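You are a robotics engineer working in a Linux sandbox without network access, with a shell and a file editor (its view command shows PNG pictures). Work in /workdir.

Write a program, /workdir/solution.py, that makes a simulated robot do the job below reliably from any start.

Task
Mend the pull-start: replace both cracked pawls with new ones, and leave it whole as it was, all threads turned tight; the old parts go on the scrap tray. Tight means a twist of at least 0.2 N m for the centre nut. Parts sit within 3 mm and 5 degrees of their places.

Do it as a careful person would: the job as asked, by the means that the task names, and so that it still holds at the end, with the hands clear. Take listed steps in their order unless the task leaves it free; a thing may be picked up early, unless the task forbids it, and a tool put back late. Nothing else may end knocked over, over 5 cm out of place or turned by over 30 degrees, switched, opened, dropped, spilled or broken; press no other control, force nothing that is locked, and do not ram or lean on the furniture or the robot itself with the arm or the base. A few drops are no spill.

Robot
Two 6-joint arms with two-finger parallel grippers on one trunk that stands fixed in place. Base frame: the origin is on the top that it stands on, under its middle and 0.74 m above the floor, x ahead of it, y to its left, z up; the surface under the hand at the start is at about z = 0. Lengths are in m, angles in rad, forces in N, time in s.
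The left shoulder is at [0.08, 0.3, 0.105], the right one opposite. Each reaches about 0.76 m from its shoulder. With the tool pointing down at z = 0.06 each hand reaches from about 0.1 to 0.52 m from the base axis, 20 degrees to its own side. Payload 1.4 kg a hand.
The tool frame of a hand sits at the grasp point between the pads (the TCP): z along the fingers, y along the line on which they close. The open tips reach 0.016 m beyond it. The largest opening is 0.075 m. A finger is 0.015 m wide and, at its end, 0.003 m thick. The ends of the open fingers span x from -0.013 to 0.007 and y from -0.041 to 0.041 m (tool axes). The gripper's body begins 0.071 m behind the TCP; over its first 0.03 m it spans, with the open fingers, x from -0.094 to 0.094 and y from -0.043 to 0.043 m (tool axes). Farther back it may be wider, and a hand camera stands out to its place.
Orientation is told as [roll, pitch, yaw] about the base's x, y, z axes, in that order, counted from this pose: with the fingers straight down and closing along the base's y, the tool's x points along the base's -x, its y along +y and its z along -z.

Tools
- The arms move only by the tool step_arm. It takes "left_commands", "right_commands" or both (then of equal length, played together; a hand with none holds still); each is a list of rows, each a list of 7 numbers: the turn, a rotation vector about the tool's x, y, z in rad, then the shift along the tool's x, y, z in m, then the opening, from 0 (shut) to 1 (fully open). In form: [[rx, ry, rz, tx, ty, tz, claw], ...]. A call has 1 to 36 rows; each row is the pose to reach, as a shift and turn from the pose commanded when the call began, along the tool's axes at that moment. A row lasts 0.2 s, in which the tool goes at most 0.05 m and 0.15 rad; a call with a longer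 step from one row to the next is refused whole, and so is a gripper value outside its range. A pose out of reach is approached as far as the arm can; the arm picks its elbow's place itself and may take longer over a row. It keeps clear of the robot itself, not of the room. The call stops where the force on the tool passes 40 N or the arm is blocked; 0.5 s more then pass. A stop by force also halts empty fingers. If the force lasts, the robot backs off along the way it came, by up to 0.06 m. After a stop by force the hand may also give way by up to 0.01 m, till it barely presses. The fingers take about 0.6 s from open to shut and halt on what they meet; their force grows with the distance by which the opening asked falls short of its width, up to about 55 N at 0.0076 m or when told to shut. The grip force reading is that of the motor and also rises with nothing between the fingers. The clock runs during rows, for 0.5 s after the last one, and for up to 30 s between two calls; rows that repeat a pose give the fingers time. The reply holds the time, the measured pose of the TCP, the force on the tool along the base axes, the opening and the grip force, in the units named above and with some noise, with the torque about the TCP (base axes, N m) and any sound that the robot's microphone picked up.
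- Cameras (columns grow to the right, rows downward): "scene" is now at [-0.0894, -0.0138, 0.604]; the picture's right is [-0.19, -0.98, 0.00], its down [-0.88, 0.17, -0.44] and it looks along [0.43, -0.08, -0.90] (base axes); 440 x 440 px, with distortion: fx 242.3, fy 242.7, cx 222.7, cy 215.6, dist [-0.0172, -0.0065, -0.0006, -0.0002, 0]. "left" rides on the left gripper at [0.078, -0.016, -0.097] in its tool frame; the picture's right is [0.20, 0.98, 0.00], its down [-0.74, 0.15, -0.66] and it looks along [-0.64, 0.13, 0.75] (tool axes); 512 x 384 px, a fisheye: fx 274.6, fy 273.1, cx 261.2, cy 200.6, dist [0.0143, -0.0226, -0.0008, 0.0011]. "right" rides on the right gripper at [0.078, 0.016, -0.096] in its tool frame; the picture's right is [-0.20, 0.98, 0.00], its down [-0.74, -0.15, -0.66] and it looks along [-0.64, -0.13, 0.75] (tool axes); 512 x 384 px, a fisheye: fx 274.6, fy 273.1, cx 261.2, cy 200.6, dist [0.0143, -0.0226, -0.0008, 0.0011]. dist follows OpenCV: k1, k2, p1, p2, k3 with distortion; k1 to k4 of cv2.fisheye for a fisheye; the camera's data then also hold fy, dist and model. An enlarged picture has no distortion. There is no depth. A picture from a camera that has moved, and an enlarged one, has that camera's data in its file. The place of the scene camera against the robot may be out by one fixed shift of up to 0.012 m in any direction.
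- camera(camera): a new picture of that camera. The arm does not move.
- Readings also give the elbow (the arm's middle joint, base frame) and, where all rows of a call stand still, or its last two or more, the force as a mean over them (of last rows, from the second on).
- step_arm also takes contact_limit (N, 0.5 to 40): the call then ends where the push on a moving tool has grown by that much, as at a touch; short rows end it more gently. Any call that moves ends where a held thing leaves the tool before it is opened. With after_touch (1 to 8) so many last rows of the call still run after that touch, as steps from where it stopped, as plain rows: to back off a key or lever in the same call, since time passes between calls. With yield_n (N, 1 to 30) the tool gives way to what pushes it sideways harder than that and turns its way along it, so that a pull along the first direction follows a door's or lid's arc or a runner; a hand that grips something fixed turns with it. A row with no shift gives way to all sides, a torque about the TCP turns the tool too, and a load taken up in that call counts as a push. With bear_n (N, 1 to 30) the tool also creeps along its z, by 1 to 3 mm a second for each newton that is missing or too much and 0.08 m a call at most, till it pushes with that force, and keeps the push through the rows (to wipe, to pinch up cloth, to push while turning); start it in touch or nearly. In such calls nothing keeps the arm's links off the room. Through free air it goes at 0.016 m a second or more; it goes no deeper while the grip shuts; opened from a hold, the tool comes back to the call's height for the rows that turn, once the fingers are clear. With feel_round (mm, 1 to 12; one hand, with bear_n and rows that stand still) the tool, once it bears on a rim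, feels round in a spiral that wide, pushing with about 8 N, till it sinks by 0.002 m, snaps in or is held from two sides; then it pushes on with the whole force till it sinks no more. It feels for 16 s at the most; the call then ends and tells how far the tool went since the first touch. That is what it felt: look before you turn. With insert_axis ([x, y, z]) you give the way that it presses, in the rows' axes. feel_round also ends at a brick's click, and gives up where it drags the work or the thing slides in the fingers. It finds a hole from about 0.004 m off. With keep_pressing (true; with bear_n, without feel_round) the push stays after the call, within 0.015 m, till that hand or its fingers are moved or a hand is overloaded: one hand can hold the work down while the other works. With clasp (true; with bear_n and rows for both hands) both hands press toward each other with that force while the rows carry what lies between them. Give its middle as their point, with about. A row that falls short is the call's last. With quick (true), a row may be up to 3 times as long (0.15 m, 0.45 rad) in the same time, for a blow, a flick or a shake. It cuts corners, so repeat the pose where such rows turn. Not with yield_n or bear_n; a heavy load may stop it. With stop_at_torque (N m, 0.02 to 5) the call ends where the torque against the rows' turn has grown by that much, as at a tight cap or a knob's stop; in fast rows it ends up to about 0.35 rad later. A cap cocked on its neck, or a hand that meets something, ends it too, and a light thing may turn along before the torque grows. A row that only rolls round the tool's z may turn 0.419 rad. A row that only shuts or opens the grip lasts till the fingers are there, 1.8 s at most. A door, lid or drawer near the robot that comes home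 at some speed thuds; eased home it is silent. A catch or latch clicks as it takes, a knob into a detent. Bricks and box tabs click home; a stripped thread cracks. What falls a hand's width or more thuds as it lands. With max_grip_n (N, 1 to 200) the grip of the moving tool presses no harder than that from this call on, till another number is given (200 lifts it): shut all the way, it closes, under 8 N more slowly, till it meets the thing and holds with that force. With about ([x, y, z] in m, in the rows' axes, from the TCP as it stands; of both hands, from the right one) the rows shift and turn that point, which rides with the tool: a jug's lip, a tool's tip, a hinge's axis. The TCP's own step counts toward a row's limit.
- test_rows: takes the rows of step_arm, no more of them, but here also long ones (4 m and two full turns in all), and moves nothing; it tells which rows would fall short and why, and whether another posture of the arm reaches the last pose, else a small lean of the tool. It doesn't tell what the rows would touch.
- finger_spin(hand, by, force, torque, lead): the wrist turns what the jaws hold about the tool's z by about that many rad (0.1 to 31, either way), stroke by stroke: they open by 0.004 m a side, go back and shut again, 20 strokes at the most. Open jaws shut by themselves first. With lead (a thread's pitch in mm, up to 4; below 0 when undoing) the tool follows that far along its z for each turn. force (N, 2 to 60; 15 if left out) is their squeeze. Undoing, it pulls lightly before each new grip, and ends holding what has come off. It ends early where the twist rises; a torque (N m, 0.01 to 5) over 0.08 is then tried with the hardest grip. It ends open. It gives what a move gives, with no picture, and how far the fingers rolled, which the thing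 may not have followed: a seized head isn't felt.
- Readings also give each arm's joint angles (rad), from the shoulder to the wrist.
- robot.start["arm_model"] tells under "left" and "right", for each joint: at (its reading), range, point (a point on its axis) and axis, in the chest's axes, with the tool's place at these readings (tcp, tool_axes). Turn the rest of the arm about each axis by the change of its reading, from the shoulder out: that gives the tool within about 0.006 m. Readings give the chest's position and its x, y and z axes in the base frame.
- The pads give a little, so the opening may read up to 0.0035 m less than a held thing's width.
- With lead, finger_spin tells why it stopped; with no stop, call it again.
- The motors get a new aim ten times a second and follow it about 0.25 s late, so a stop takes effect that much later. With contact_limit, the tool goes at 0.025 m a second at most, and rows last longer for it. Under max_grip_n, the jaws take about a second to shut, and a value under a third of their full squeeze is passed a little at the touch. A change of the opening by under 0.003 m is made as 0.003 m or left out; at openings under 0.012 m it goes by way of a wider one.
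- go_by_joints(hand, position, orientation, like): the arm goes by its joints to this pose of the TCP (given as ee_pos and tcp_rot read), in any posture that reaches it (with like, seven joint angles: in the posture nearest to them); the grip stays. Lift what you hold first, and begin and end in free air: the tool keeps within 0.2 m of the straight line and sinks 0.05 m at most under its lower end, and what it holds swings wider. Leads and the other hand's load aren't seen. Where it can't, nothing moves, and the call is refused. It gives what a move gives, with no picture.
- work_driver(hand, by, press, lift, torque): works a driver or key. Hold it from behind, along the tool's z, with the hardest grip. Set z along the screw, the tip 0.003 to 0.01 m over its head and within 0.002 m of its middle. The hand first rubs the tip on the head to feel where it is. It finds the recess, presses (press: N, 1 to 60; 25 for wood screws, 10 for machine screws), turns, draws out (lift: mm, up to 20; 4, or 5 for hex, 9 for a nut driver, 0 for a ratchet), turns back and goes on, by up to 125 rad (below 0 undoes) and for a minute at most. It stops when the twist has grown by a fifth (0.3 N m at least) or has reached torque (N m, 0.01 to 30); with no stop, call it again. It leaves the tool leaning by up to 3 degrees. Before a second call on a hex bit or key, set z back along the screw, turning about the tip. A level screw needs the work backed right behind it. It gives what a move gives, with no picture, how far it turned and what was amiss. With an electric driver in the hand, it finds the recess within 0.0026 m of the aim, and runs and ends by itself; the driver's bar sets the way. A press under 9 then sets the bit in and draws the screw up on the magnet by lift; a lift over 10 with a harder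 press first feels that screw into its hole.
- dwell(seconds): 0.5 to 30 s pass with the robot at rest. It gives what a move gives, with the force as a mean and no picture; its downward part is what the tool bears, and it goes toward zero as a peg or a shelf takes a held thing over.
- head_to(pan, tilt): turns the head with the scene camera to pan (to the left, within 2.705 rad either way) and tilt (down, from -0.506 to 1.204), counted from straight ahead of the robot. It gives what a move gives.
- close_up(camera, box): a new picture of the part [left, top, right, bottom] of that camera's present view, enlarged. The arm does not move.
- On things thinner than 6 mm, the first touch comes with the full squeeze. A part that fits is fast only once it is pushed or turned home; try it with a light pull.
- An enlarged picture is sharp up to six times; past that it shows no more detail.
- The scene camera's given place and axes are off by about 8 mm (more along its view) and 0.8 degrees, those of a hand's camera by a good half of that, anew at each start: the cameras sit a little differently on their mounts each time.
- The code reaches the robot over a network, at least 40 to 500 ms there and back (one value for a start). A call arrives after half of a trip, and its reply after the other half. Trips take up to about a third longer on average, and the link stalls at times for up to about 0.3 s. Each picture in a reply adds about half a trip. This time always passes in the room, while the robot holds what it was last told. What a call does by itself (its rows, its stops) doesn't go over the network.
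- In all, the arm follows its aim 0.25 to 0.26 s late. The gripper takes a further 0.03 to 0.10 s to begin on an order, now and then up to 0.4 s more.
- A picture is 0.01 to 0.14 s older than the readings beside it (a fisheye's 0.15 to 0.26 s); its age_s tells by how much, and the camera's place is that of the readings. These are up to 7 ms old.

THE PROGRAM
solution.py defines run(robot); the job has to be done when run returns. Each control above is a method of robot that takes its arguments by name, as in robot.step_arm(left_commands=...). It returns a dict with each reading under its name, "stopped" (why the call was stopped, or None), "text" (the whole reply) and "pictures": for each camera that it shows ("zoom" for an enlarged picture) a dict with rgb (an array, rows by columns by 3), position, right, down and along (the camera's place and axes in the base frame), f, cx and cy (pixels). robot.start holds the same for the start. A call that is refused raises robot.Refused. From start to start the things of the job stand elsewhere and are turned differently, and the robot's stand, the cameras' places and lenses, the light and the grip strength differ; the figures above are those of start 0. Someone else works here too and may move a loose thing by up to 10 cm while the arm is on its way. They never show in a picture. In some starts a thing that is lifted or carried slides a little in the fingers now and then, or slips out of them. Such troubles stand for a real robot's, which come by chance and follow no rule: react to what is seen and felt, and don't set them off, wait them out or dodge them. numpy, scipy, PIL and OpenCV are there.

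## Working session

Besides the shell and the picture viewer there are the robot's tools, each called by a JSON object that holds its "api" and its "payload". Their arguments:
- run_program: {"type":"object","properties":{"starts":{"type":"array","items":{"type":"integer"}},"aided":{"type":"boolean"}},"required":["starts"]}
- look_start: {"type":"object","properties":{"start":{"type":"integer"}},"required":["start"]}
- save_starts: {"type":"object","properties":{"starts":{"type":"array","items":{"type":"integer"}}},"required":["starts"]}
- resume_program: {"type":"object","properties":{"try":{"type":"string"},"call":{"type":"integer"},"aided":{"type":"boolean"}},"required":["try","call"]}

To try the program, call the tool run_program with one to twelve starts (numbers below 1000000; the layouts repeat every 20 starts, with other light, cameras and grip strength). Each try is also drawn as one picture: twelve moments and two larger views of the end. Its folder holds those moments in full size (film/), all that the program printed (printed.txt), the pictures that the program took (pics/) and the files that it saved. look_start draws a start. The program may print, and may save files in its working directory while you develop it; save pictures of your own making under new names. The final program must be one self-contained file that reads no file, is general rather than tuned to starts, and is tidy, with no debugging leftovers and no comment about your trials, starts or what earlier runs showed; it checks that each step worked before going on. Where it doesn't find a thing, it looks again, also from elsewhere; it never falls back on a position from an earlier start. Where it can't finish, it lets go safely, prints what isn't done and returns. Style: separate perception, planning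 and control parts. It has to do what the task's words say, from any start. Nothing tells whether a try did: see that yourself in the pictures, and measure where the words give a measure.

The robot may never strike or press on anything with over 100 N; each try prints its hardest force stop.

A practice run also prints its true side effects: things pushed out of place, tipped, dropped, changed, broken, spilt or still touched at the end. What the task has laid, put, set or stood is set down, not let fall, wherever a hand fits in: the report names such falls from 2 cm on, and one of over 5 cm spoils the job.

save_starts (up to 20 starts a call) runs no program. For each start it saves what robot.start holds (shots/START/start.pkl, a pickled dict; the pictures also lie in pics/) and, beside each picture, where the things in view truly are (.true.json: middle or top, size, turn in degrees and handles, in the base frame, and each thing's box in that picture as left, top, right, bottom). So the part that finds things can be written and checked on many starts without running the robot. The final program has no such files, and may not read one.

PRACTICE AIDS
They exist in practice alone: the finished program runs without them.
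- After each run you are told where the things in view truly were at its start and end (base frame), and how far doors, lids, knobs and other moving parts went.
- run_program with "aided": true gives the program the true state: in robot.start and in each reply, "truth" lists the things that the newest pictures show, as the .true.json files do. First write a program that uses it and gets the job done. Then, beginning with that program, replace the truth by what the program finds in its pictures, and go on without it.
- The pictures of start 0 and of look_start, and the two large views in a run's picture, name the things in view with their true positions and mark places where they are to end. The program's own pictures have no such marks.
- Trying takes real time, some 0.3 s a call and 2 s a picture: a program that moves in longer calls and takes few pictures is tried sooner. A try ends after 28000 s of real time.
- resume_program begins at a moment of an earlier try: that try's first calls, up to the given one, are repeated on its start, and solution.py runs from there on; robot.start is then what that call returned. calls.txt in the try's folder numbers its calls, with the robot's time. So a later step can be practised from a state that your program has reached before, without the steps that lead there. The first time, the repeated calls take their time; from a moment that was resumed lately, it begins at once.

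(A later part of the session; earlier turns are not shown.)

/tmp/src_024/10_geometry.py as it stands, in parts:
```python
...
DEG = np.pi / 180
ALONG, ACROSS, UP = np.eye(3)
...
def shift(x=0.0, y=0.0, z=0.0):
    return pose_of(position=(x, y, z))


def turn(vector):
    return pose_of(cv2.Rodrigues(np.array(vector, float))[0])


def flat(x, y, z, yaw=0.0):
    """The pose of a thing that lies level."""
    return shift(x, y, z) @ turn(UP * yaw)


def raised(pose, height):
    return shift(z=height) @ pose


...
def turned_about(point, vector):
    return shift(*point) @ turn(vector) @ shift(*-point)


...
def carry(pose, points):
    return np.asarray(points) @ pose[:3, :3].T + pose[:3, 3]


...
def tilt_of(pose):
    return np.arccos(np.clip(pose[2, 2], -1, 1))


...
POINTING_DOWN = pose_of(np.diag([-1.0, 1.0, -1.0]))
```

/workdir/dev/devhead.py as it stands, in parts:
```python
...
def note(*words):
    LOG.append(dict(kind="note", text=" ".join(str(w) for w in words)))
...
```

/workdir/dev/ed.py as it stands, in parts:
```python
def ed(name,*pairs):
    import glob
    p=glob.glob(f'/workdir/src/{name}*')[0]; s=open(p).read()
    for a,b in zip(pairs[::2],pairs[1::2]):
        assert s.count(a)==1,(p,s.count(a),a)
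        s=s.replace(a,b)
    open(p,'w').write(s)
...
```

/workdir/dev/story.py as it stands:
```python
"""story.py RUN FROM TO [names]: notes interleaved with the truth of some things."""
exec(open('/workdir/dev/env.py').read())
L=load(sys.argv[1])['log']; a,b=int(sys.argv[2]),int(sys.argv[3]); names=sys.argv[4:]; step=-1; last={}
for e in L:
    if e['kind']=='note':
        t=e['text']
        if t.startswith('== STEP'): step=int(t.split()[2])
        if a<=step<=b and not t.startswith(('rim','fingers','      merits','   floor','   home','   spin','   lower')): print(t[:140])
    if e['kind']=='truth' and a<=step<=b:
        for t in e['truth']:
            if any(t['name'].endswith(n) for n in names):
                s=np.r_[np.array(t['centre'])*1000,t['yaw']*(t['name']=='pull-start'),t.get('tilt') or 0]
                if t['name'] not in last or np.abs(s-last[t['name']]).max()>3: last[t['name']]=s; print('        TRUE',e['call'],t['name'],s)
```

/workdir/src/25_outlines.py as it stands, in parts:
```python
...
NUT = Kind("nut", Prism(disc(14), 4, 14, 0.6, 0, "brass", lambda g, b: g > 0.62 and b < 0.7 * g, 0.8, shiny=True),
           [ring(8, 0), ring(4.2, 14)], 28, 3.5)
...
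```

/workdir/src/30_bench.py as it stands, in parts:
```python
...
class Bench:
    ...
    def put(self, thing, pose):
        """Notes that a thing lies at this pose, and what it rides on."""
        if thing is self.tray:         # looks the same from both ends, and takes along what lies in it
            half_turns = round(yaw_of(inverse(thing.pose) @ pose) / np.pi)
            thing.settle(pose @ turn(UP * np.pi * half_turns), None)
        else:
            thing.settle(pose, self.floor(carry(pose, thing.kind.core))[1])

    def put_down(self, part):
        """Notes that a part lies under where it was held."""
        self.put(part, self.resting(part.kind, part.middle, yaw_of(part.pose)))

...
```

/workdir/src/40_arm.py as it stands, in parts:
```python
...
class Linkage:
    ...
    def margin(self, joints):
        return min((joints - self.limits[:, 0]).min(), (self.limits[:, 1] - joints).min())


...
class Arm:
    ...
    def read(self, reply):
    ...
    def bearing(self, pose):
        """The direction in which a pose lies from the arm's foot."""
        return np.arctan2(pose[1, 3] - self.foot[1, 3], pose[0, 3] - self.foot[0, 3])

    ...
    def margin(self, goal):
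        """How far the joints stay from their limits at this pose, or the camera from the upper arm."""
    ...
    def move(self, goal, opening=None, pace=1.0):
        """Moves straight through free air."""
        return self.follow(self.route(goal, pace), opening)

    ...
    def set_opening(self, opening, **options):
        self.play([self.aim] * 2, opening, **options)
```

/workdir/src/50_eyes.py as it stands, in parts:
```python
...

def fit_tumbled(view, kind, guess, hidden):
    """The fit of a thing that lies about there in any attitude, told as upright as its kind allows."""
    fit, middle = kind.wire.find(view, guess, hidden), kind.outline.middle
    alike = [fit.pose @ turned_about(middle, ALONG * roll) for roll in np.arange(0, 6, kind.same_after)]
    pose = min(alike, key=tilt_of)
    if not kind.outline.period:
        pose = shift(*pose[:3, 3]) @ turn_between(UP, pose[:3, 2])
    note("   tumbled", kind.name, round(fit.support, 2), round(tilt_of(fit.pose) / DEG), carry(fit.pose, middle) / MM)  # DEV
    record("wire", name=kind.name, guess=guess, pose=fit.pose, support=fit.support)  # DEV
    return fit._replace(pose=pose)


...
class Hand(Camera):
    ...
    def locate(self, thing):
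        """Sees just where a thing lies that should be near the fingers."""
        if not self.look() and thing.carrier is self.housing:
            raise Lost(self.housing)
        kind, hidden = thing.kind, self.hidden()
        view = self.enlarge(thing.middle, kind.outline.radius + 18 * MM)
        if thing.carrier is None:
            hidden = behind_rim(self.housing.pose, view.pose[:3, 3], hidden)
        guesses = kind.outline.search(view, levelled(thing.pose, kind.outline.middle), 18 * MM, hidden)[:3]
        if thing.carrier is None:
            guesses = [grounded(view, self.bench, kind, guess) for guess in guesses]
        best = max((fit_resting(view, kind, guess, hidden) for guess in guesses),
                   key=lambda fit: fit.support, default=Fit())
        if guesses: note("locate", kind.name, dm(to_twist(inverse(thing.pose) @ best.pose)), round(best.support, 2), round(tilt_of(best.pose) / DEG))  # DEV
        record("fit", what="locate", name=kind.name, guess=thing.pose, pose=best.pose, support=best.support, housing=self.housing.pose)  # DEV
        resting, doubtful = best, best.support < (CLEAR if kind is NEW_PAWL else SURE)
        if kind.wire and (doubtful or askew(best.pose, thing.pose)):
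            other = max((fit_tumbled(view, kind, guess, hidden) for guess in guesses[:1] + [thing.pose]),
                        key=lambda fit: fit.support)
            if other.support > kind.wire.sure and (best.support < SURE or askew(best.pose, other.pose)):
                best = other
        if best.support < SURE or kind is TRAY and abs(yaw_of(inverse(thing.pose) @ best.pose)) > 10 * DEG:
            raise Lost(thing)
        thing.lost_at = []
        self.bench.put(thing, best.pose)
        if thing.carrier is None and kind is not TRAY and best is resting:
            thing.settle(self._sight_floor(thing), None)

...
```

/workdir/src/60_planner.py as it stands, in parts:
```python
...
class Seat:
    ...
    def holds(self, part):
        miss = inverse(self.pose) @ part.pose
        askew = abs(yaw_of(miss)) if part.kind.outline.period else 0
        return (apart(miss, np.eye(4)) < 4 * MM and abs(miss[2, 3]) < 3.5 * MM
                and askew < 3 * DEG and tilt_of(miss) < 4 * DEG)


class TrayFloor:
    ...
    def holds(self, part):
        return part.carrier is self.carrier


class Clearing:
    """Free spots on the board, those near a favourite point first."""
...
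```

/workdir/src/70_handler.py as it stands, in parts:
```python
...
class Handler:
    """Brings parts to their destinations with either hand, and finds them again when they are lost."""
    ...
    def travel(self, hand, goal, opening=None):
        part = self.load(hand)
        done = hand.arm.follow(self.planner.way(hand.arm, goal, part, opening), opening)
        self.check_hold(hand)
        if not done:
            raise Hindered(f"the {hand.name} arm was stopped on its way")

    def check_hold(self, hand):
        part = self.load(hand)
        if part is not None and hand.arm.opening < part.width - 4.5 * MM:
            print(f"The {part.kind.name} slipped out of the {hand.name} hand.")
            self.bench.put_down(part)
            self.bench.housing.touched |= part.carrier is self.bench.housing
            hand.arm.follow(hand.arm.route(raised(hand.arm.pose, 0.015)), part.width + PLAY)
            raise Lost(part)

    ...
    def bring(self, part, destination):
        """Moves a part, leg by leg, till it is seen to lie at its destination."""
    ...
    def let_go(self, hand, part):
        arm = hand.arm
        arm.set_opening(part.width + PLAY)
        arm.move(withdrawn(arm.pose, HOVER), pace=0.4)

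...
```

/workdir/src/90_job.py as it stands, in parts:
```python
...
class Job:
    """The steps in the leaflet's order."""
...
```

```bash
cd /workdir; for r in 031_start307 033_start328; do echo == $r; python3 dev/story.py $r 2 2 nut | grep -v "survey\|split" | cut -c1-105 | awk '!/tumbled/ || (n++%2==0)' | head -75; done
```

```text
== 031_start307
== STEP 2 set the nut aside call 89 t 139.2 01:01:54
        TRUE 90 centre nut [266. 199.  18.  -0. 180.]
DROP nut 4 [287.37 230.14  68.  ]
LOST nut
scan scene nut fit_resting [179.93  -0.22  -0.2  281.78 200.21  28.73] 0.92
leg nut left 0.16 False [132.41  76.44 -48.2 ] [-101.28  289.01  276.98   27.22]
locate nut [-0.02  0.28  0.   -0.23 -2.07  0.42] 0.78 180
grip nut 25.9 [-0.    0.07 -0.07  0.64 -0.43  0.3 ]
        TRUE 105 centre nut [270. 266.  51.   0. 100.]
        TRUE 106 centre nut [272. 265.  25.   0.  99.]
down nut 2.2 [-0.4  1.2  0.4]
        TRUE 107 centre nut [276. 268.  24.  -0.  90.]
locate nut [ 0.01  0.04 -0.   -6.17  2.06  4.5 ] 0.0 0
   tumbled nut 0.9 91 [296.23 270.77  27.15]
leg nut left 0.18 False [ 42.08 -42.08  82.68] [-59.43 286.48 266.65  15.54]
locate nut [88.98  0.35  0.35 -0.23 13.13  3.5 ] 0.0 0
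   tumbled nut 0.89 89 [296.34 269.91  27.06]
grip nut 27.0 [ 0.31 -0.19  0.23 -0.05  0.22  0.19]
        TRUE 117 centre nut [270. 266.  54.   0. 160.]
        TRUE 118 centre nut [273. 265.  23.   0. 160.]
down nut -1.1 [-0.1  0.2 -0.5]
        TRUE 119 centre nut [271. 264.  18.   0. 180.]
locate nut [-179.77   -0.      0.26   -0.16    0.25   14.08] 0.88 180
   tumbled nut 0.96 179 [289.6  268.66  15.42]
leg nut left 0.16 False [162.95  21.45 -59.67] [-74.35 289.01 276.98  27.17]
locate nut [-0.11  0.35 -0.   -0.02 -1.49 -0.44] 0.82 180
grip nut 26.9 [ 0.11  0.09  0.02 -0.01  0.14 -0.39]
        TRUE 129 centre nut [270. 266.  52.  -0.  99.]
        TRUE 130 centre nut [269. 263.  25.  -0.  99.]
down nut 2.0 [-0.5 -0.2  1.7]
        TRUE 131 centre nut [270. 265.  24.   0.  90.]
locate nut [ 0.02  0.06 -0.   -2.19  2.44  4.49] 0.0 0
   tumbled nut 0.87 91 [289.56 268.25  27.04]
leg nut left 0.13 False [-52.78 -52.78 -78.33] [118.43 286.23 266.5   16.  ]
locate nut [-90.93   0.71  -0.72  -1.58 -13.22  15.01] 0.28 0
   tumbled nut 0.82 90 [287.85 268.26  26.36]
leg nut left 0.18 False [ 41.58  41.58 -82.86] [148.34 260.35 240.63  15.39]
locate nut [88.12  0.06  0.06  0.4   8.72  9.48] 0.32 0
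   tumbled nut 0.91 91 [288.23 269.4   24.13]
leg nut left 0.13 False [-52.5  -52.5  -78.45] [118.49 286.27 266.53  15.92]
locate nut [-90.58  -0.13   0.13  -0.31 -10.83  16.19] 0.28 0
   tumbled nut 0.83 91 [287.77 268.09  26.11]
leg nut left 0.18 False [ 43.43 -43.43  82.2 ] [-59.32 286.26 266.52  15.95]
locate nut [90.75 -0.37 -0.37  1.65 12.04  3.89] 0.0 0
   tumbled nut 0.92 89 [289.48 267.23  26.83]
grip nut 27.0 [ 0.34 -0.11  0.15  0.05  0.54  0.13]
        TRUE 150 centre nut [271. 267.  54.  -0. 158.]
        TRUE 151 centre nut [272. 266.  24.  -0. 158.]
down nut 0.3 [ 0.2 -0.5  0. ]
        TRUE 152 centre nut [270. 265.  18.  -0. 180.]
locate nut [-179.76   -0.      0.17   -0.41   -0.73   13.87] 0.92 180
   tumbled nut 0.95 179 [288.51 268.77  15.13]
leg nut left 0.16 False [162.99  21.46 -59.6 ] [-74.32 289.01 276.98  27.18]
locate nut [-0.24  0.28 -0.   -1.54 -1.72  0.49] 0.82 180
grip nut 26.9 [ 0.1   0.02 -0.09  0.54 -0.74 -0.99]
        TRUE 161 centre nut [271. 267.  52.  -0. 100.]
        TRUE 162 centre nut [270. 265.  25.  -0.  99.]
down nut 1.9 [-0.6 -0.3  1.2]
        TRUE 163 centre nut [271. 267.  24.   0.  90.]
locate nut [-0.04  0.01 -0.   -3.27  1.5   3.95] 0.0 0
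   tumbled nut 0.95 89 [291.26 269.65  26.1 ]
leg nut left 0.18 False [ 42.04 -42.04  82.7 ] [-59.43 286.49 266.66  15.53]
locate nut [88.92 -0.41 -0.41 -0.13 11.91  3.78] 0.0 0
   tumbled nut 0.92 89 [291.26 269.06  26.81]
grip nut 27.0 [ 0.11  0.04 -0.07  0.77 -0.46  0.45]
        TRUE 172 centre nut [271. 266.  54.  -0. 160.]
        TRUE 173 centre nut [272. 266.  24.  -0. 160.]
down nut 0.3 [ 0.6 -1.3 -0.7]
        TRUE 174 centre nut [270. 266.  18.  -0. 180.]
locate nut [-179.75   -0.      0.11   -0.28    0.19   13.96] 0.9 180
   tumbled nut 0.97 179 [289.04 269.52  15.23]
leg nut left 0.16 False [163.01  21.46 -59.54] [-74.3  289.01 276.98  27.19]
locate nut [-0.31  0.25 -0.   -2.16 -1.81  0.72] 0.82 180
grip nut 26.7 [-0.35 -0.16 -0.06 -0.47  0.57 -0.08]
        TRUE 184 centre nut [269. 267.  54.   0. 100.]
== 033_start328
== STEP 2 set the nut aside call 82 t 126.9 01:57:25
        TRUE 83 centre nut [271. 196.  18.  -0. 180.]
DROP nut 4 [273.83 213.82  68.5 ]
LOST nut
scan scene nut fit_resting [179.96   0.12  -0.11 275.69 183.56  28.83] 0.83
leg nut left 0.27 False [-155.85   89.98    0.1 ] [ -0.1  277.77 254.54  25.02]
locate nut [0.03 0.06 0.   0.21 0.48 0.09] 0.99 180
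grip nut 26.6 [ 0.01 -0.21  0.01  0.37  0.12  0.79]
        TRUE 98 centre nut [275. 265.  49.  -0. 179.]
        TRUE 99 centre nut [270. 265.  18.  -0. 180.]
down nut 1.3 [-0.1  0.1  0.2]
locate nut [179.96  -0.    -0.09  -0.17   0.02  14.09] 1.0 180
   tumbled nut 0.93 180 [276.05 255.32  16.58]
leg nut left 0.16 False [-163.05   21.47   59.45] [-54.01 277.76 263.41  27.21]
locate nut [ 0.15  0.21  0.   -2.03 -0.46  0.47] 0.81 180
grip nut 27.0 [ 0.13 -0.38  0.17 -1.    0.28  0.48]
        TRUE 109 centre nut [270. 266.  52.   0. 100.]
        TRUE 110 centre nut [270. 266.  25.   0.  99.]
down nut 1.5 [1.1 1.2 1.4]
        TRUE 111 centre nut [271. 268.  24.   0.  90.]
locate nut [ 0.04 -0.07 -0.   -0.34 -3.38  3.49] 0.0 0
   tumbled nut 0.85 90 [279.76 257.48  28.54]
leg nut left 0.13 False [-51.82 -51.82 -78.76] [118.61 275.13 253.02  15.72]
locate nut [-89.68  -0.16   0.16  -1.46 -15.24  14.07] 0.0 0
   tumbled nut 0.76 89 [278.3  257.6   24.51]
leg nut left 0.18 False [ 42.18 -42.18  82.65] [-59.42 275.21 253.07  15.58]
locate nut [89.09 -0.12 -0.11  1.03 10.7   3.45] 0.0 0
   tumbled nut 0.84 91 [279.55 256.41  26.78]
grip nut 27.2 [ 0.35 -0.05 -0.13 -0.25 -0.72 -0.5 ]
TEXT 126 stopped in row 5 (left hand): the held thing left the tool; the commanded pose is now the measur
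        TRUE 126 centre nut [272. 248.  18.   0. 180.]
LOST nut
scan scene nut fit_resting [179.93   0.12  -0.15 277.28 236.07  28.77] 0.95
leg nut left 0.16 False [-154.69   41.45   56.48] [-43.51 277.76 263.41  27.2 ]
locate nut [ 0.24  0.2  -0.   -1.44  0.38  0.53] 0.83 180
grip nut 25.9 [ 0.1  -0.11 -0.21 -0.77  0.44  0.32]
        TRUE 140 centre nut [270. 266.  53.   0. 100.]
        TRUE 141 centre nut [270. 264.  25.   0.  99.]
down nut 2.7 [0.  0.1 1.6]
        TRUE 142 centre nut [274. 267.  24.  -0.  90.]
locate nut [ 0.06 -0.05 -0.    3.51 -4.11  3.88] 0.0 0
   tumbled nut 0.86 89 [282.78 255.49  27.26]
leg nut left 0.13 False [-53.15 -53.15 -78.15] [118.36 274.91 252.9   16.12]
locate nut [-91.43  -1.25   1.28  -1.34 -11.6   14.37] 0.0 0
   tumbled nut 0.76 90 [281.29 255.93  26.36]
leg nut left 0.18 False [ 42.41  42.41 -82.56] [177.43 277.76 257.53  15.65]
locate nut [89.29  1.15  1.14  0.65 11.12  9.15] 0.34 0
   tumbled nut 0.85 90 [281.88 257.85  24.07]
leg nut left 0.13 False [-52.24 -52.24 -78.57] [118.54 275.06 252.98  15.84]
locate nut [-90.22  -1.7    1.7   -0.74  -8.26  16.17] 0.0 0
   tumbled nut 0.69 90 [281.33 255.94  25.6 ]
grip nut 27.0 [-0.17  0.34  0.11 -0.61  0.89 -0.09]
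        TRUE 157 centre nut [270. 257.  53.  -0.  90.]
        TRUE 158 centre nut [271. 258.  24.  -0.  90.]
down nut 1.1 [ 2.1 -0.9  1.3]
locate nut [ 0.    0.01  0.   -0.22 -3.64  4.19] 0.0 0
   tumbled nut 0.75 90 [278.88 246.72  24.4 ]
leg nut left 0.13 False [-52.42 -52.42 -78.49] [118.5  275.03 252.97  15.9 ]
locate nut [-90.46  -1.37   1.38  -0.06 -12.37  14.85] 0.0 0
   tumbled nut 0.74 90 [278.67 246.95  26.17]
grip nut 27.0 [-0.11 -0.    0.28  0.01 -0.22 -0.29]
        TRUE 169 centre nut [270. 266.  51.   0.  21.]
        TRUE 170 centre nut [271. 265.  21.   0.  21.]
down nut -0.5 [ 0.4 -1.4 -0.3]
        TRUE 171 centre nut [268. 264.  18.   0.   0.]
locate nut [-0.22 -0.2   0.   -0.14  2.42 -0.98] 0.82 0
```

```bash
cd /workdir; cat > /tmp/e4.py <<'E'
exec(open('/workdir/dev/ed.py').read())
ed('50','''def fit_tumbled(view, kind, guess, hidden):
    """The fit of a thing that lies about there in any attitude, told as upright as its kind allows."""
''','''def fit_tumbled(view, kind, guess, hidden, former=np.eye(4)):
    """The fit of a thing that lies about there in any attitude, told as upright as its kind allows.

    A round thing on its edge looks alike from both sides, and is taken to face as in its former pose.
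    """
''',
'''    if not kind.outline.period:
        pose = shift(''','''    if not kind.outline.period:
        if abs(pose[2, 2]) < 0.3 and pose[:3, 2] @ former[:3, 2] < -0.5:
            pose = pose @ turned_about(middle, ALONG * np.pi)
        pose = shift(''',
'''fit_tumbled(view, kind, guess, hidden) for guess in guesses[:1]''','''fit_tumbled(view, kind, guess, hidden, thing.pose) for guess in guesses[:1]''')
ed('70','''        self.bench.put_down(part)
        self.let_go(hand, part)
''','''        if tilt_of(part.pose) > 60 * DEG:      # will not fall upright
            self.bench.put(part, part.pose)
        else:
            self.bench.put_down(part)
        self.let_go(hand, part)
''')
E
python3 /tmp/e4.py; cat exp/nutflip.py; sed -n '/^class Outline/,$p' src/20_view.py
```

```text
SKIP = tuple(range(3, 11)); STOP_AFTER = 11
Thing.lost_at = []
class Outline:
    """What a kind of thing looks like: its edges as seen from an eye, and the shade they show in."""
    shade = "colour"
    faintest, ample = 3.0, np.inf      # the weakest edge that counts, and the strength that is enough

    def edges(self, eye):
        raise NotImplementedError

    def visible(self, view, pose, hidden=None):
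        edges = self.edges(carry(inverse(pose), view.pose[:3, 3]))
        shown = view.shows(view.pixels(edges.points, pose))
        if hidden is not None:
            shown &= ~hidden(carry(pose, edges.points))
        return only(edges, shown)

    def scores(self, view, pose, blur, hidden=None, moves=np.zeros((1, 2))):
        """How well the edges lie on those of the blurred picture, after each of these moves in pixels."""
        edges, image = self.visible(view, pose, hidden), view.blurred(self.shade, blur)
        if len(edges.points) < 12:
            return np.zeros(len(moves))
        pixels, normals = drawn(view, edges, pose)
        places, span = pixels[:, None] + moves[None], blur * normals[:, None]
        strength = signed(sample(image, places + span) - sample(image, places - span), edges.sense)
        return np.mean(strength / (np.abs(strength) + 4 * self.faintest), axis=0)

    def slide(self, view, pose, reach, hidden=None, grain=14):
        """Slides the outline over the picture, by up to reach pixels, to where it fits best."""
        edges = self.visible(view, pose, hidden)
        if len(edges.points) < 12:
            return pose
        step = max(1.0, reach / grain)
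        steps = np.arange(-reach, reach + 0.1, step)
        moves = np.stack(np.meshgrid(steps, steps), -1).reshape(-1, 2)
        best = moves[np.argmax(self.scores(view, pose, step, hidden, moves))]
        middle = view.pixels(edges.points, pose).mean(0)
        before, after = view.rays(np.array([middle, middle + best]))
        distance = np.linalg.norm(carry(pose, edges.points).mean(0) - view.pose[:3, 3])
        return shift(*(distance * (after - before))) @ pose

    def spin(self, view, pose, reach, hidden=None):
        """Turns the outline about its axis, by up to reach, to where it fits best."""
        poses = [pose @ turn(UP * angle) for angle in np.arange(-reach, reach, 2 * DEG)]
        return max(poses, key=lambda turned: self.scores(view, turned, 2, hidden).item())

    def fit(self, view, pose, doubt, reaches, expected=None, hidden=None, noise=0.6):
        """Refines a pose; doubt is how far it may be from the expected one, in the thing's axes."""
        expected = pose if expected is None else expected
        prior = np.diag(doubt ** -2.0)
        for reach in reaches:
            edges = self.visible(view, pose, hidden)
            if len(edges.points) < 12:
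                return Fit(pose)
            pixels, normals = drawn(view, edges, pose)
            offsets, strength = find_edges(view.shade(self.shade), pixels, normals, edges.sense, reach, self.ample)
            targets = pixels + offsets[:, None] * normals
            trust = np.clip(strength / self.faintest - 0.7, 0, 1)

            def misses(candidate):
                return np.sum((view.pixels(edges.points, candidate) - targets) * normals, -1)

            for _ in range(4):
                miss = misses(pose)
                slopes = np.stack([misses(pose @ from_twist(nudge)) - miss
                                   for nudge in np.eye(6) * 1e-6], -1) / 1e-6
                weights = trust / (1 + (miss / (0.3 * reach)) ** 2) / max(noise, 0.2 * reach) ** 2
                information = slopes.T @ (weights[:, None] * slopes)
                pull = slopes.T @ (weights * miss) + prior @ to_twist(inverse(expected) @ pose)
                pose = pose @ from_twist(-np.linalg.solve(information + prior, pull))
        agree = (np.abs(misses(pose)) < 0.5 * reach) & (trust > 0.3)
        return Fit(pose, information, agree.mean(), targets[agree])
```

```bash
cd /workdir; cat > exp/tumble.py <<'E'
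STOP_AFTER = 3
_deliver, _aside = Handler.deliver, Job.set_aside
TOSS = []
def deliver(self, hand, part, destination, relay=None):
    if TOSS:
        lean = TOSS.pop(); arm = hand.arm
        spot = self.bench.board @ shift(0.05, 0.17)
        for lean in (lean, 0.8 * lean, 0.6 * lean):
            tool = flat(*spot[:2, 3], 0.075, arm.bearing(spot) + 80 * DEG) @ POINTING_DOWN @ turn(ACROSS * lean * DEG)
            if arm.margin(tool) > 0.03: break
        self.travel(hand, tool)
        arm.set_opening(part.width + 0.006); note("DROP", part.kind.name, lean); arm.move(raised(arm.pose, 0.02)); arm.set_opening(0)
        self.check_hold(hand)
    return _deliver(self, hand, part, destination, relay)
def set_aside(self, part, x, y):
    for lean in (55, -55) if part.kind is NUT else (55,):
        TOSS.append(lean)
        goal = Clearing(self.bench, carry(self.bench.board, (x, y, 0))); holds = goal.holds
        goal.holds = lambda p: not TOSS and holds(p)
        note("== STEP 2 toss"); self.handler.bring(part, goal)
Handler.deliver, Job.set_aside = deliver, set_aside
E
python3 dev/build.py exp/tumble.py
```

```text
2507 lines
```

{"api": "run_program", "payload": {"starts": [387,388,383,398], "aided": true}}

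```text
start 387: the program ran to its end; ended at 286 s after 162 calls; force stops 0; side effects: none; picture: runs/037_start387/film.png
truly, at the start (base frame, m): white pawl middle [0.132, -0.112, 0.012], turned 172.0 degrees; white pawl middle [0.179, -0.073, 0.017], turned 10.0 degrees; pawl retainer middle [0.265, 0.1, 0.059], turned -90.0 degrees; centre nut middle [0.265, 0.1, 0.079], turned -90.0 degrees; cracked pawl middle [0.236, 0.086, 0.047], turned -105.0 degrees; cracked pawl middle [0.294, 0.114, 0.047], turned 75.0 degrees; scrap tray middle [0.356, -0.103, 0.024], turned -66.0 degrees; blue t-shirt middle [0.326, -0.417, 0.05], its own corners (two of the hem, then the upper outer ends) [[0.369, -0.318, 0.006], [0.35, -0.35, 0.005], [0.286, -0.32, 0.034], [0.301, -0.32, 0.008]], the middle of its top edge [0.305, -0.475, 0.082], 12% lying open; washing basket middle [0.32, -0.42, 0.045], turned 0.0 degrees; pull-start job board middle [0.3, 0.1, 0.005], turned -90.0 degrees; pull-start middle [0.291, 0.1, 0.046], turned -90.0 degrees; pull-start leaflet middle [0.578, 0.094, 0.133], turned -93.0 degrees
truly, at the end (base frame, m): white pawl middle [0.132, -0.111, 0.012], turned 172.0 degrees; white pawl middle [0.179, -0.073, 0.017], turned 10.0 degrees; pawl retainer middle [0.264, 0.1, 0.059], turned -90.0 degrees; friction washer middle [0.286, 0.211, 0.014], turned -59.0 degrees; centre nut middle [0.323, 0.295, 0.018], turned 164.0 degrees; cracked pawl middle [0.236, 0.087, 0.047], turned -105.0 degrees; cracked pawl middle [0.293, 0.114, 0.047], turned 75.0 degrees; scrap tray middle [0.356, -0.103, 0.024], turned -66.0 degrees; blue t-shirt middle [0.326, -0.417, 0.05], its own corners (two of the hem, then the upper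 outer ends) [[0.369, -0.318, 0.006], [0.35, -0.35, 0.005], [0.286, -0.32, 0.034], [0.301, -0.32, 0.008]], the middle of its top edge [0.305, -0.475, 0.082], 12% lying open; washing basket middle [0.32, -0.42, 0.045], turned 0.0 degrees; pull-start middle [0.291, 0.101, 0.046], turned -90.0 degrees; pull-start job board middle [0.3, 0.1, 0.005], turned -90.0 degrees; pull-start leaflet middle [0.578, 0.094, 0.133], turned -93.0 degrees
The nut slipped out of the left hand.
The nut slipped out of the left hand.
The washer slipped out of the left hand.
Both pawls are replaced and the nut is tight.

start 388: the program ran to its end; ended at 299 s after 176 calls; force stops 0; side effects: none; picture: runs/037_start388/film.png
truly, at the start (base frame, m): white pawl middle [0.148, -0.127, 0.017], turned -46.0 degrees; white pawl middle [0.238, -0.058, 0.017], turned 12.0 degrees; pawl retainer middle [0.265, 0.1, 0.059], turned -90.0 degrees; centre nut middle [0.265, 0.1, 0.079], turned -90.0 degrees; cracked pawl middle [0.236, 0.086, 0.047], turned -105.0 degrees; cracked pawl middle [0.294, 0.114, 0.047], turned 75.0 degrees; scrap tray middle [0.363, -0.094, 0.024], turned 142.0 degrees; blue t-shirt middle [0.326, -0.417, 0.05], its own corners (two of the hem, then the upper outer ends) [[0.369, -0.318, 0.006], [0.35, -0.35, 0.005], [0.286, -0.32, 0.034], [0.301, -0.32, 0.008]], the middle of its top edge [0.305, -0.475, 0.082], 12% lying open; washing basket middle [0.32, -0.42, 0.045], turned 0.0 degrees; pull-start job board middle [0.3, 0.1, 0.005], turned -90.0 degrees; pull-start middle [0.291, 0.1, 0.046], turned -90.0 degrees; pull-start leaflet middle [0.577, 0.066, 0.133], turned -90.0 degrees
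truly, at the end (base frame, m): white pawl middle [0.148, -0.127, 0.017], turned -46.0 degrees; white pawl middle [0.238, -0.058, 0.017], turned 12.0 degrees; pawl retainer middle [0.265, 0.1, 0.059], turned -90.0 degrees; friction washer middle [0.273, 0.28, 0.014], turned -21.0 degrees; centre nut middle [0.314, 0.253, 0.018], turned 108.0 degrees; cracked pawl middle [0.236, 0.086, 0.047], turned -105.0 degrees; cracked pawl middle [0.294, 0.113, 0.047], turned 75.0 degrees; scrap tray middle [0.363, -0.094, 0.024], turned 142.0 degrees; blue t-shirt middle [0.326, -0.417, 0.05], its own corners (two of the hem, then the upper outer ends) [[0.369, -0.318, 0.006], [0.35, -0.35, 0.005], [0.286, -0.32, 0.034], [0.301, -0.32, 0.008]], the middle of its top edge [0.305, -0.475, 0.082], 12% lying open; washing basket middle [0.32, -0.42, 0.045], turned 0.0 degrees; pull-start middle [0.291, 0.1, 0.046], turned -90.0 degrees; pull-start job board middle [0.3, 0.1, 0.005], turned -90.0 degrees; pull-start leaflet middle [0.577, 0.066, 0.133], turned -90.0 degrees
The nut slipped out of the left hand.
The nut slipped out of the left hand.
The washer slipped out of the left hand.
Both pawls are replaced and the nut is tight.

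start 383: the program ran to its end; ended at 240 s after 141 calls; force stops 0; side effects: none; picture: runs/037_start383/film.png
truly, at the start (base frame, m): white pawl middle [0.308, -0.179, 0.017], turned -21.0 degrees; white pawl middle [0.211, -0.153, 0.017], turned 78.0 degrees; pawl retainer middle [0.315, 0.05, 0.059], turned -90.0 degrees; centre nut middle [0.315, 0.05, 0.079], turned -90.0 degrees; cracked pawl middle [0.286, 0.036, 0.047], turned -105.0 degrees; cracked pawl middle [0.344, 0.064, 0.047], turned 75.0 degrees; scrap tray middle [0.411, -0.147, 0.024], turned 95.0 degrees; blue t-shirt middle [0.376, -0.467, 0.05], its own corners (two of the hem, then the upper outer ends) [[0.419, -0.368, 0.006], [0.4, -0.4, 0.005], [0.336, -0.37, 0.034], [0.351, -0.37, 0.008]], the middle of its top edge [0.355, -0.525, 0.082], 12% lying open; washing basket middle [0.37, -0.47, 0.045], turned 0.0 degrees; pull-start middle [0.341, 0.05, 0.046], turned -90.0 degrees; pull-start job board middle [0.35, 0.05, 0.005], turned -90.0 degrees; pull-start leaflet middle [0.638, 0.019, 0.133], turned -90.0 degrees
truly, at the end (base frame, m): white pawl middle [0.308, -0.179, 0.017], turned -21.0 degrees; white pawl middle [0.211, -0.153, 0.017], turned 78.0 degrees; pawl retainer middle [0.315, 0.05, 0.059], turned -90.0 degrees; friction washer middle [0.346, 0.189, 0.014], turned 13.0 degrees; centre nut middle [0.408, 0.304, 0.018], turned 29.0 degrees; cracked pawl middle [0.286, 0.036, 0.047], turned -105.0 degrees; cracked pawl middle [0.344, 0.064, 0.047], turned 75.0 degrees; scrap tray middle [0.411, -0.147, 0.024], turned 95.0 degrees; blue t-shirt middle [0.376, -0.467, 0.05], its own corners (two of the hem, then the upper outer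 ends) [[0.419, -0.368, 0.006], [0.4, -0.4, 0.005], [0.336, -0.37, 0.034], [0.351, -0.37, 0.008]], the middle of its top edge [0.355, -0.525, 0.082], 12% lying open; washing basket middle [0.37, -0.47, 0.045], turned 0.0 degrees; pull-start middle [0.341, 0.05, 0.046], turned -90.0 degrees; pull-start job board middle [0.35, 0.05, 0.005], turned -90.0 degrees
The nut slipped out of the left hand.
The nut slipped out of the left hand.
The washer slipped out of the left hand.
Both pawls are replaced and the nut is tight.

start 398: the program ran to its end; ended at 271 s after 161 calls; force stops 0; side effects: none; picture: runs/037_start398/film.png
truly, at the start (base frame, m): white pawl middle [0.178, -0.033, 0.017], turned 178.0 degrees; white pawl middle [0.169, 0.004, 0.017], turned -160.0 degrees; pawl retainer middle [0.265, 0.15, 0.059], turned -90.0 degrees; friction washer middle [0.265, 0.15, 0.068], turned -90.0 degrees; centre nut middle [0.265, 0.15, 0.079], turned -90.0 degrees; cracked pawl middle [0.236, 0.136, 0.047], turned -105.0 degrees; cracked pawl middle [0.294, 0.164, 0.047], turned 75.0 degrees; scrap tray middle [0.335, -0.066, 0.024], turned -111.0 degrees; blue t-shirt middle [0.326, -0.367, 0.05], its own corners (two of the hem, then the upper outer ends) [[0.369, -0.268, 0.006], [0.35, -0.3, 0.005], [0.286, -0.27, 0.035], [0.301, -0.27, 0.008]], the middle of its top edge [0.304, -0.426, 0.082], 12% lying open; washing basket middle [0.32, -0.37, 0.045], turned 0.0 degrees; pull-start job board middle [0.3, 0.15, 0.005], turned -90.0 degrees; pull-start middle [0.291, 0.15, 0.046], turned -90.0 degrees; pull-start leaflet middle [0.58, 0.15, 0.133], turned -90.0 degrees
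truly, at the end (base frame, m): white pawl middle [0.178, -0.033, 0.017], turned 178.0 degrees; white pawl middle [0.169, 0.004, 0.017], turned -160.0 degrees; pawl retainer middle [0.265, 0.149, 0.059], turned -90.0 degrees; friction washer middle [0.318, 0.264, 0.014], turned 21.0 degrees; centre nut middle [0.317, 0.341, 0.018], turned 172.0 degrees; cracked pawl middle [0.236, 0.136, 0.047], turned -105.0 degrees; cracked pawl middle [0.294, 0.164, 0.047], turned 75.0 degrees; scrap tray middle [0.335, -0.066, 0.024], turned -111.0 degrees; blue t-shirt middle [0.326, -0.367, 0.05], its own corners (two of the hem, then the upper outer ends) [[0.369, -0.268, 0.006], [0.35, -0.3, 0.005], [0.286, -0.27, 0.034], [0.301, -0.27, 0.008]], the middle of its top edge [0.304, -0.425, 0.082], 12% lying open; washing basket middle [0.32, -0.37, 0.045], turned 0.0 degrees; pull-start middle [0.291, 0.15, 0.046], turned -90.0 degrees; pull-start job board middle [0.3, 0.15, 0.005], turned -90.0 degrees; pull-start leaflet middle [0.58, 0.15, 0.133], turned -90.0 degrees
The nut slipped out of the left hand.
The nut slipped out of the left hand.
The washer slipped out of the left hand.
Both pawls are replaced and the nut is tight.
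```

```bash
cd /workdir && cat dev/build.py && ls src runs | tail -60 && wc -l src/*
```

```text
"""build.py [experiment.py] | build.py --final"""
import sys,glob,re
def source(dev=True,upto='99'):
    parts=[open(f).read() for f in sorted(glob.glob('/workdir/src/*.py')) if f.split('/')[-1][:2]<=upto]
    if dev: parts.insert(1,open('/workdir/dev/devhead.py').read())
    s=''.join(parts)
    if not dev: s=''.join(l for l in s.splitlines(True) if not l.rstrip().endswith('# DEV'))
    return s
if __name__=='__main__':
    args=sys.argv[1:]
    if '--final' in args: s=source(False)
    else:
        s=source(); calls=0
        if '--resume' in args:
            i=args.index('--resume'); run,step=args[i+1],int(args[i+2]); del args[i:i+3]
            import pickle
            snap=[e for e in pickle.load(open(f'/workdir/runs/{run}/log.pkl','rb'))['log'] if e['kind']=='snapshot' and e['number']==step][0]
            s=s.replace('    job = Job(robot)\n','    job = None\n')+f"\nRESUME = ({step}, {snap['state']!r})\n"; calls=snap['call']; print('resume',run,'at call',calls)
        s+=''.join('\n\n'+open(f).read() for f in args)
        s+=f"""

_run = run
def run(robot):
    robot = Counting(robot, {calls})
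    try:
        _run(robot)
    finally:
        note("== END call", robot.calls, "t", robot.t, time.strftime("%H:%M:%S"))
        dump(robot)
"""
    compile(s,'solution.py','exec'); open('/workdir/solution.py','w').write(s); print(len(s.splitlines()),'lines')
030_start303
030_start305
030_start307
030_start309
030_start311
030_start312
030_start314
030_start316
030_start317
030_start319
031_start300
031_start302
031_start303
031_start305
031_start307
031_start309
031_start311
031_start312
031_start316
031_start317
032_start320
032_start323
032_start326
032_start331
033_start303
033_start321
033_start324
033_start328
033_start330
033_start333
033_start335
033_start338
034_start340
034_start343
034_start349
034_start358
035_start127
035_start338
036_start360
036_start361
036_start363
036_start367
036_start375
036_start378
037_start383
037_start387
037_start388
037_start398

src:
10_geometry.py
20_view.py
25_outlines.py
30_bench.py
40_arm.py
50_eyes.py
60_planner.py
70_handler.py
80_nut.py
90_job.py
   132 src/10_geometry.py
   234 src/20_view.py
   321 src/25_outlines.py
   195 src/30_bench.py
   318 src/40_arm.py
   341 src/50_eyes.py
   237 src/60_planner.py
   335 src/70_handler.py
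   202 src/80_nut.py
    96 src/90_job.py
  2411 total
```

```bash
cd /workdir && cat dev/mock.py | head -80; for s in 387 388 383 398; do echo == $s; python3 dev/story.py 037_start$s 2 3 nut 2>&1 | head -20; done
```

```text
"""Kinematic stand-in: no pictures, no contact.  Checks planning, row limits and control flow."""
exec(open('/workdir/dev/env.py').read())
import json
class Refused(Exception): pass
class Mock:
    Refused=Refused
    def __init__(s,n):
        s.start=pickle.load(open(f'/workdir/shots/{n}/start.pkl','rb')); s.T=json.load(open(glob.glob(f'/workdir/shots/{n}/pics/*scene*.true.json')[0]))
        s.T=s.T if isinstance(s.T,list) else s.T['things']
        s.arms={k:Arm(Fake(s.start),k) for k in ('left','right')}; s.q={k:a.joints.copy() for k,a in s.arms.items()}; s.w={k:0.075 for k in s.q}; s.t=0; s.low=9; s.job=None; s.strokes=0; s.worst=(9,None)
    def step_arm(s,quick=False,stop_at_torque=None,max_grip_n=None,**cmd):
        (key,rows),=cmd.items(); side=key.split('_')[0]; L=s.arms[side].linkage; p0=L.pose(s.q[side]); prev=p0; stopped=None
        assert 1<=len(rows)<=36
        b=s.job.bench
        for r in rows:
            p=p0@from_twist(np.array(r[:6])); d=to_twist(inverse(prev)@p); k=3 if quick else 1
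            if np.linalg.norm(d[:3])>0.15*k or np.linalg.norm(d[3:])>0.05*k or not 0<=r[6]<=1: raise Refused(f'row {dm(d)}')
            q=L.solve(p,s.q[side]); assert q is not None and L.margin(q)>-1e-3,(q,); s.q[side]=q; prev=p; s.t+=0.2
        s.t+=0.8; w=rows[-1][6]*0.075
        tool=s.job.arms[side=='right'].calibration.pose(s.q[side]); M=0
        if b:
            tip=carry(tool,(0,0,TIP))
            for th in b.things:
                if th.kind.width and np.linalg.norm(carry(th.pose,th.kind.core)-tip)<0.007 or th.carrier is s.job.arms[side=='right']: w=max(w,th.width-0.001)
            if abs(apart(shift(*tip),b.housing.pose)-0.0833)<0.003 and abs(tip[2]-0.0206)<0.003: w=max(w,0.0205)
            if s.job.handler and s.job.handler.helper: s.strokes+=1; M=max(0,s.strokes-25)*0.05
        s.w[side]=w; out=dict(time_s=s.t,stopped=stopped,text='')
        for k in s.q:
            p=s.arms[k].linkage.pose(s.q[k]); out[k+'_ee_pos']=p[:3,3]; out[k+'_tcp_rot']=Rotation.from_matrix((p@POINTING_DOWN)[:3,:3]).as_euler('xyz')
            out[k+'_joint angles']=np.insert(s.q[k],2,0); out[k+'_grip_width']=s.w[k]; out[k+'_ft_force']=np.zeros(3); out[k+'_moment']=np.array([0,0,M])
        return out
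def truth(s,name): return [flat(t['centre'][0],t['centre'][1],t['foot_top_z'][0],t['yaw']*DEG) if not t['tilt'] else s.job.bench.resting(NEW_PAWL,np.array(t['centre'])+[0.0015,0,0],t['yaw']*DEG) for t in s.T if name in t['name']]
Head.find_housing=lambda s: flat(*truth(M,'centre nut')[0][:2,3],0)
Head.find=lambda s,bench,kind,near,known: iter(truth(M,'tray' if kind is TRAY else 'white'))
Hand.look=lambda s: True
Hand.find_fingers=lambda *a: True
Hand.take=Hand.enlarge=lambda *a: None
def _loc(s,t): s.bench.put(t,t.pose)
Hand.locate=_loc
Hand.measure_held=lambda s,p: True
NutTurner.measure=lambda s: None
NutTurner.comes_off=lambda s: s.nut.pose[2,3]>0.0795
_init=Job.__init__
def init(s,r): _init(s,r); M.job=s
Job.__init__=init
_ai=Arm.__init__
def ai(s,*a): _ai(s,*a); s.lead*=0.05
Arm.__init__=ai
dump=lambda r:None
if sys.argv[1]=='chaos':
    sys.argv.pop(1); exec(open('/workdir/exp/chaos.py').read()); _find=Head.find; R2=np.random.default_rng(1)
    def find(s,bench,kind,near,known):
        if M.job.handler is None: return _find(s,bench,kind,near,known)
        p=near@turned_about(kind.core,ALONG*np.pi/2*R2.choice([1,-1]) if kind is NEW_PAWL else ACROSS*(0 if kind is OLD_PAWL else 0.35 if kind is RETAINER else 0.7))
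        c=lowest_corner(kind,p); return iter([raised(p,bench.floor(c)[0]-c[2])])
    Head.find=find
    _so=Arm.set_opening
    def so(s,o,**k):
        _so(s,o,**k)
        if sys._getframe(1).f_code.co_name=='travel': s.opening=o
    Arm.set_opening=so
for n in map(int,sys.argv[1:]):
    M=Mock(n); LOG.clear(); globals().get('DROPS',{}).clear(); t=time.process_time(); R=Counting(M); run(R)
    print(n,'sim',round(M.t),'calls',R.calls,'cpu',round(time.process_time()-t),' '.join(''.join(w[0] for w in e['text'].split()[1:2])+e['text'].split('[')[0].split()[-3][0].upper()+e['text'].split('[')[0].split()[-2]+('' if 'True' in e['text'] else '~') for e in LOG if e['kind']=='note' and e['text'].startswith('leg')))
    if len(sys.argv)==2: print('\n'.join(e['text'] for e in LOG if e['kind']=='note' and not e['text'].startswith(('   home','roll','   lower'))))
== 387
== STEP 2 set the nut aside call 84 t 135.4 03:32:24
== STEP 2 toss
        TRUE 85 centre nut [312. 258.  65.   0.  55.]
        TRUE 86 centre nut [297. 210.  18.  -0. 180.]
DROP nut 55
LOST nut
   split 2 1
scan scene scrap tray fit_resting [   0.54   -1.27  -66.2   344.31 -101.96   12.42] 0.82
tray [ 0.15 -0.05 -0.39]
survey [0.15 0.03 0.47] False
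scan scene nut fit_resting [179.87  -0.67  -0.31 287.55 208.73  28.69] 0.72
leg nut left 0.16 False [-169.04    0.     61.85] [-64.36 279.37 289.91  27.18]
locate nut [ 0.35  0.28 -0.   -1.52 -0.65  0.39] 0.81 180
grip nut 27.0 [-0.22  0.05  0.04 -0.23 -0.71 -0.31]
        TRUE 104 centre nut [284. 279.  53.   0.  99.]
        TRUE 105 centre nut [285. 279.  25.   0.  99.]
down nut 0.7 [-0.1 -0.7  0.4]
        TRUE 106 centre nut [285. 281.  24.   0.  90.]
locate nut [ 137.88   -0.19 -115.42    9.89    1.4    16.51] 0.0 0
   tumbled nut 0.93 88 [280.75 280.57  26.31]
== 388
== STEP 2 set the nut aside call 80 t 116.8 03:31:50
== STEP 2 toss
        TRUE 81 centre nut [313. 257.  66.   0.  54.]
        TRUE 82 centre nut [308. 242.  18.   0.   0.]
DROP nut 55
LOST nut
   split 2 1
scan scene scrap tray fit_resting [ -0.39  -1.22 -37.55 361.73 -85.22  11.85] 0.92
tray [ 0.05 -0.21 -0.08]
survey [ 0.17 -0.51 -0.01] False
scan scene nut fit_resting [  0.03  -0.01   0.46 304.7  250.04  10.9 ] 0.96
== STEP 2 toss
leg nut left 0.28 True [0. 0. 0.] [  0.   268.04 303.08  11.  ]
locate nut [ 0.01  0.05 -0.    1.21  1.45 -0.17] 0.99 0
grip nut 27.0 [-0.05 -0.19 -0.09  0.4  -0.16 -0.89]
        TRUE 99 centre nut [315. 277.  65.   0.  44.]
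        TRUE 100 centre nut [326. 324.  18.  -0. 180.]
DROP nut -44.0
LOST nut
scan scene scrap tray fit_resting [ -0.43  -1.15 -37.63 361.36 -85.19  11.72] 0.9
== 383
== STEP 2 set the nut aside call 87 t 151.7 03:32:58
== STEP 2 toss
        TRUE 88 centre nut [362. 216.  60.  -0.  31.]
        TRUE 89 centre nut [359. 211.  18.  -0.   0.]
DROP nut 33.0
LOST nut
scan scene scrap tray fit_resting [   1.17   -1.35  -84.99  411.73 -152.88   12.42] 0.98
tray [-0.04  0.01  0.02]
survey [-0.02 -0.83 -0.25] False
scan scene nut fit_resting [  0.02  -0.02  -0.1  362.84 204.29  10.92] 0.98
== STEP 2 toss
leg nut left 0.27 True [0. 0. 0.] [  0.   324.54 238.61  11.  ]
locate nut [ 0.    0.06 -0.    1.37  1.26 -0.75] 1.0 0
grip nut 27.0 [ 0.04  0.15 -0.04  1.11 -0.25  0.05]
        TRUE 106 centre nut [368. 227.  67.  -0.  55.]
        TRUE 107 centre nut [408. 304.  18.   0.   1.]
DROP nut -55
LOST nut
scan scene scrap tray fit_resting [   1.15   -1.36  -84.94  411.76 -152.93   12.43] 0.98
tray [0.01 0.06 0.05]
== 398
== STEP 2 set the nut aside call 82 t 128.0 03:33:29
== STEP 2 toss
        TRUE 83 centre nut [312. 311.  65.   0.  44.]
        TRUE 84 centre nut [309. 251.  18.  -0. 180.]
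DROP nut 44.0
LOST nut
   split 2 1
scan scene scrap tray fit_resting [ -1.2   -0.55  68.97 326.21 -76.    11.35] 0.73
tray [ 0.01 -0.    0.06]
survey [-0.04 -0.44 -0.41] False
scan scene nut fit_resting [179.98   0.98  -0.07 295.65 238.45  28.88] 0.99
leg nut left 0.16 False [154.75  41.46 -56.37] [-83.8  290.06 268.54  27.21]
locate nut [ 0.1   0.27 -0.    0.44 -1.93  0.31] 0.83 180
grip nut 27.0 [-0.13 -0.07 -0.08  0.42  0.79 -0.9 ]
        TRUE 102 centre nut [298. 271.  53.  -0.  99.]
        TRUE 103 centre nut [299. 269.  25.   0.  99.]
down nut 0.5 [-0.2  0.  -0.3]
        TRUE 104 centre nut [298. 271.  24.   0.  90.]
locate nut [ 98.79 -38.92 -55.08   8.48   4.6   14.89] 0.0 0
   tumbled nut 0.91 91 [288.48 259.24  22.18]
```

```bash
cd /workdir && (timeout 500 python3 dev/mock.py 3 11 2>&1 | tail -5); python3 dev/build.py --final && cp solution.py /tmp/final_038.py && rm -rf /tmp/src_038 && cp -r src /tmp/src_038; awk 'length>120' solution.py | wc -l; grep -n -i -E "DEV|note\(|record\(|truth|open\(|pickle|trial|start [0-9]" solution.py | head; python3 -m pyflakes solution.py 2>&1 | head
```

```text
Both pawls are replaced and the nut is tight.
3 sim 721 calls 258 cpu 29 wL0.23 rL0.23 cR0.15 cR0.12 nR0.15~ nL0.15 nR0.27~ nL0.26 rL0.23 wL0.23 nL0.23
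Both pawls are replaced and the nut is tight.
11 sim 709 calls 255 cpu 23 wL0.26 rL0.29 cR0.15 cL0.18~ cR0.26 nL0.18 nL0.22 rL0.29 wL0.26 nL0.22
2370 lines
0
123:    """Standard deviations of a twist, from degrees and millimetres."""
python3.13: No module named pyflakes
```

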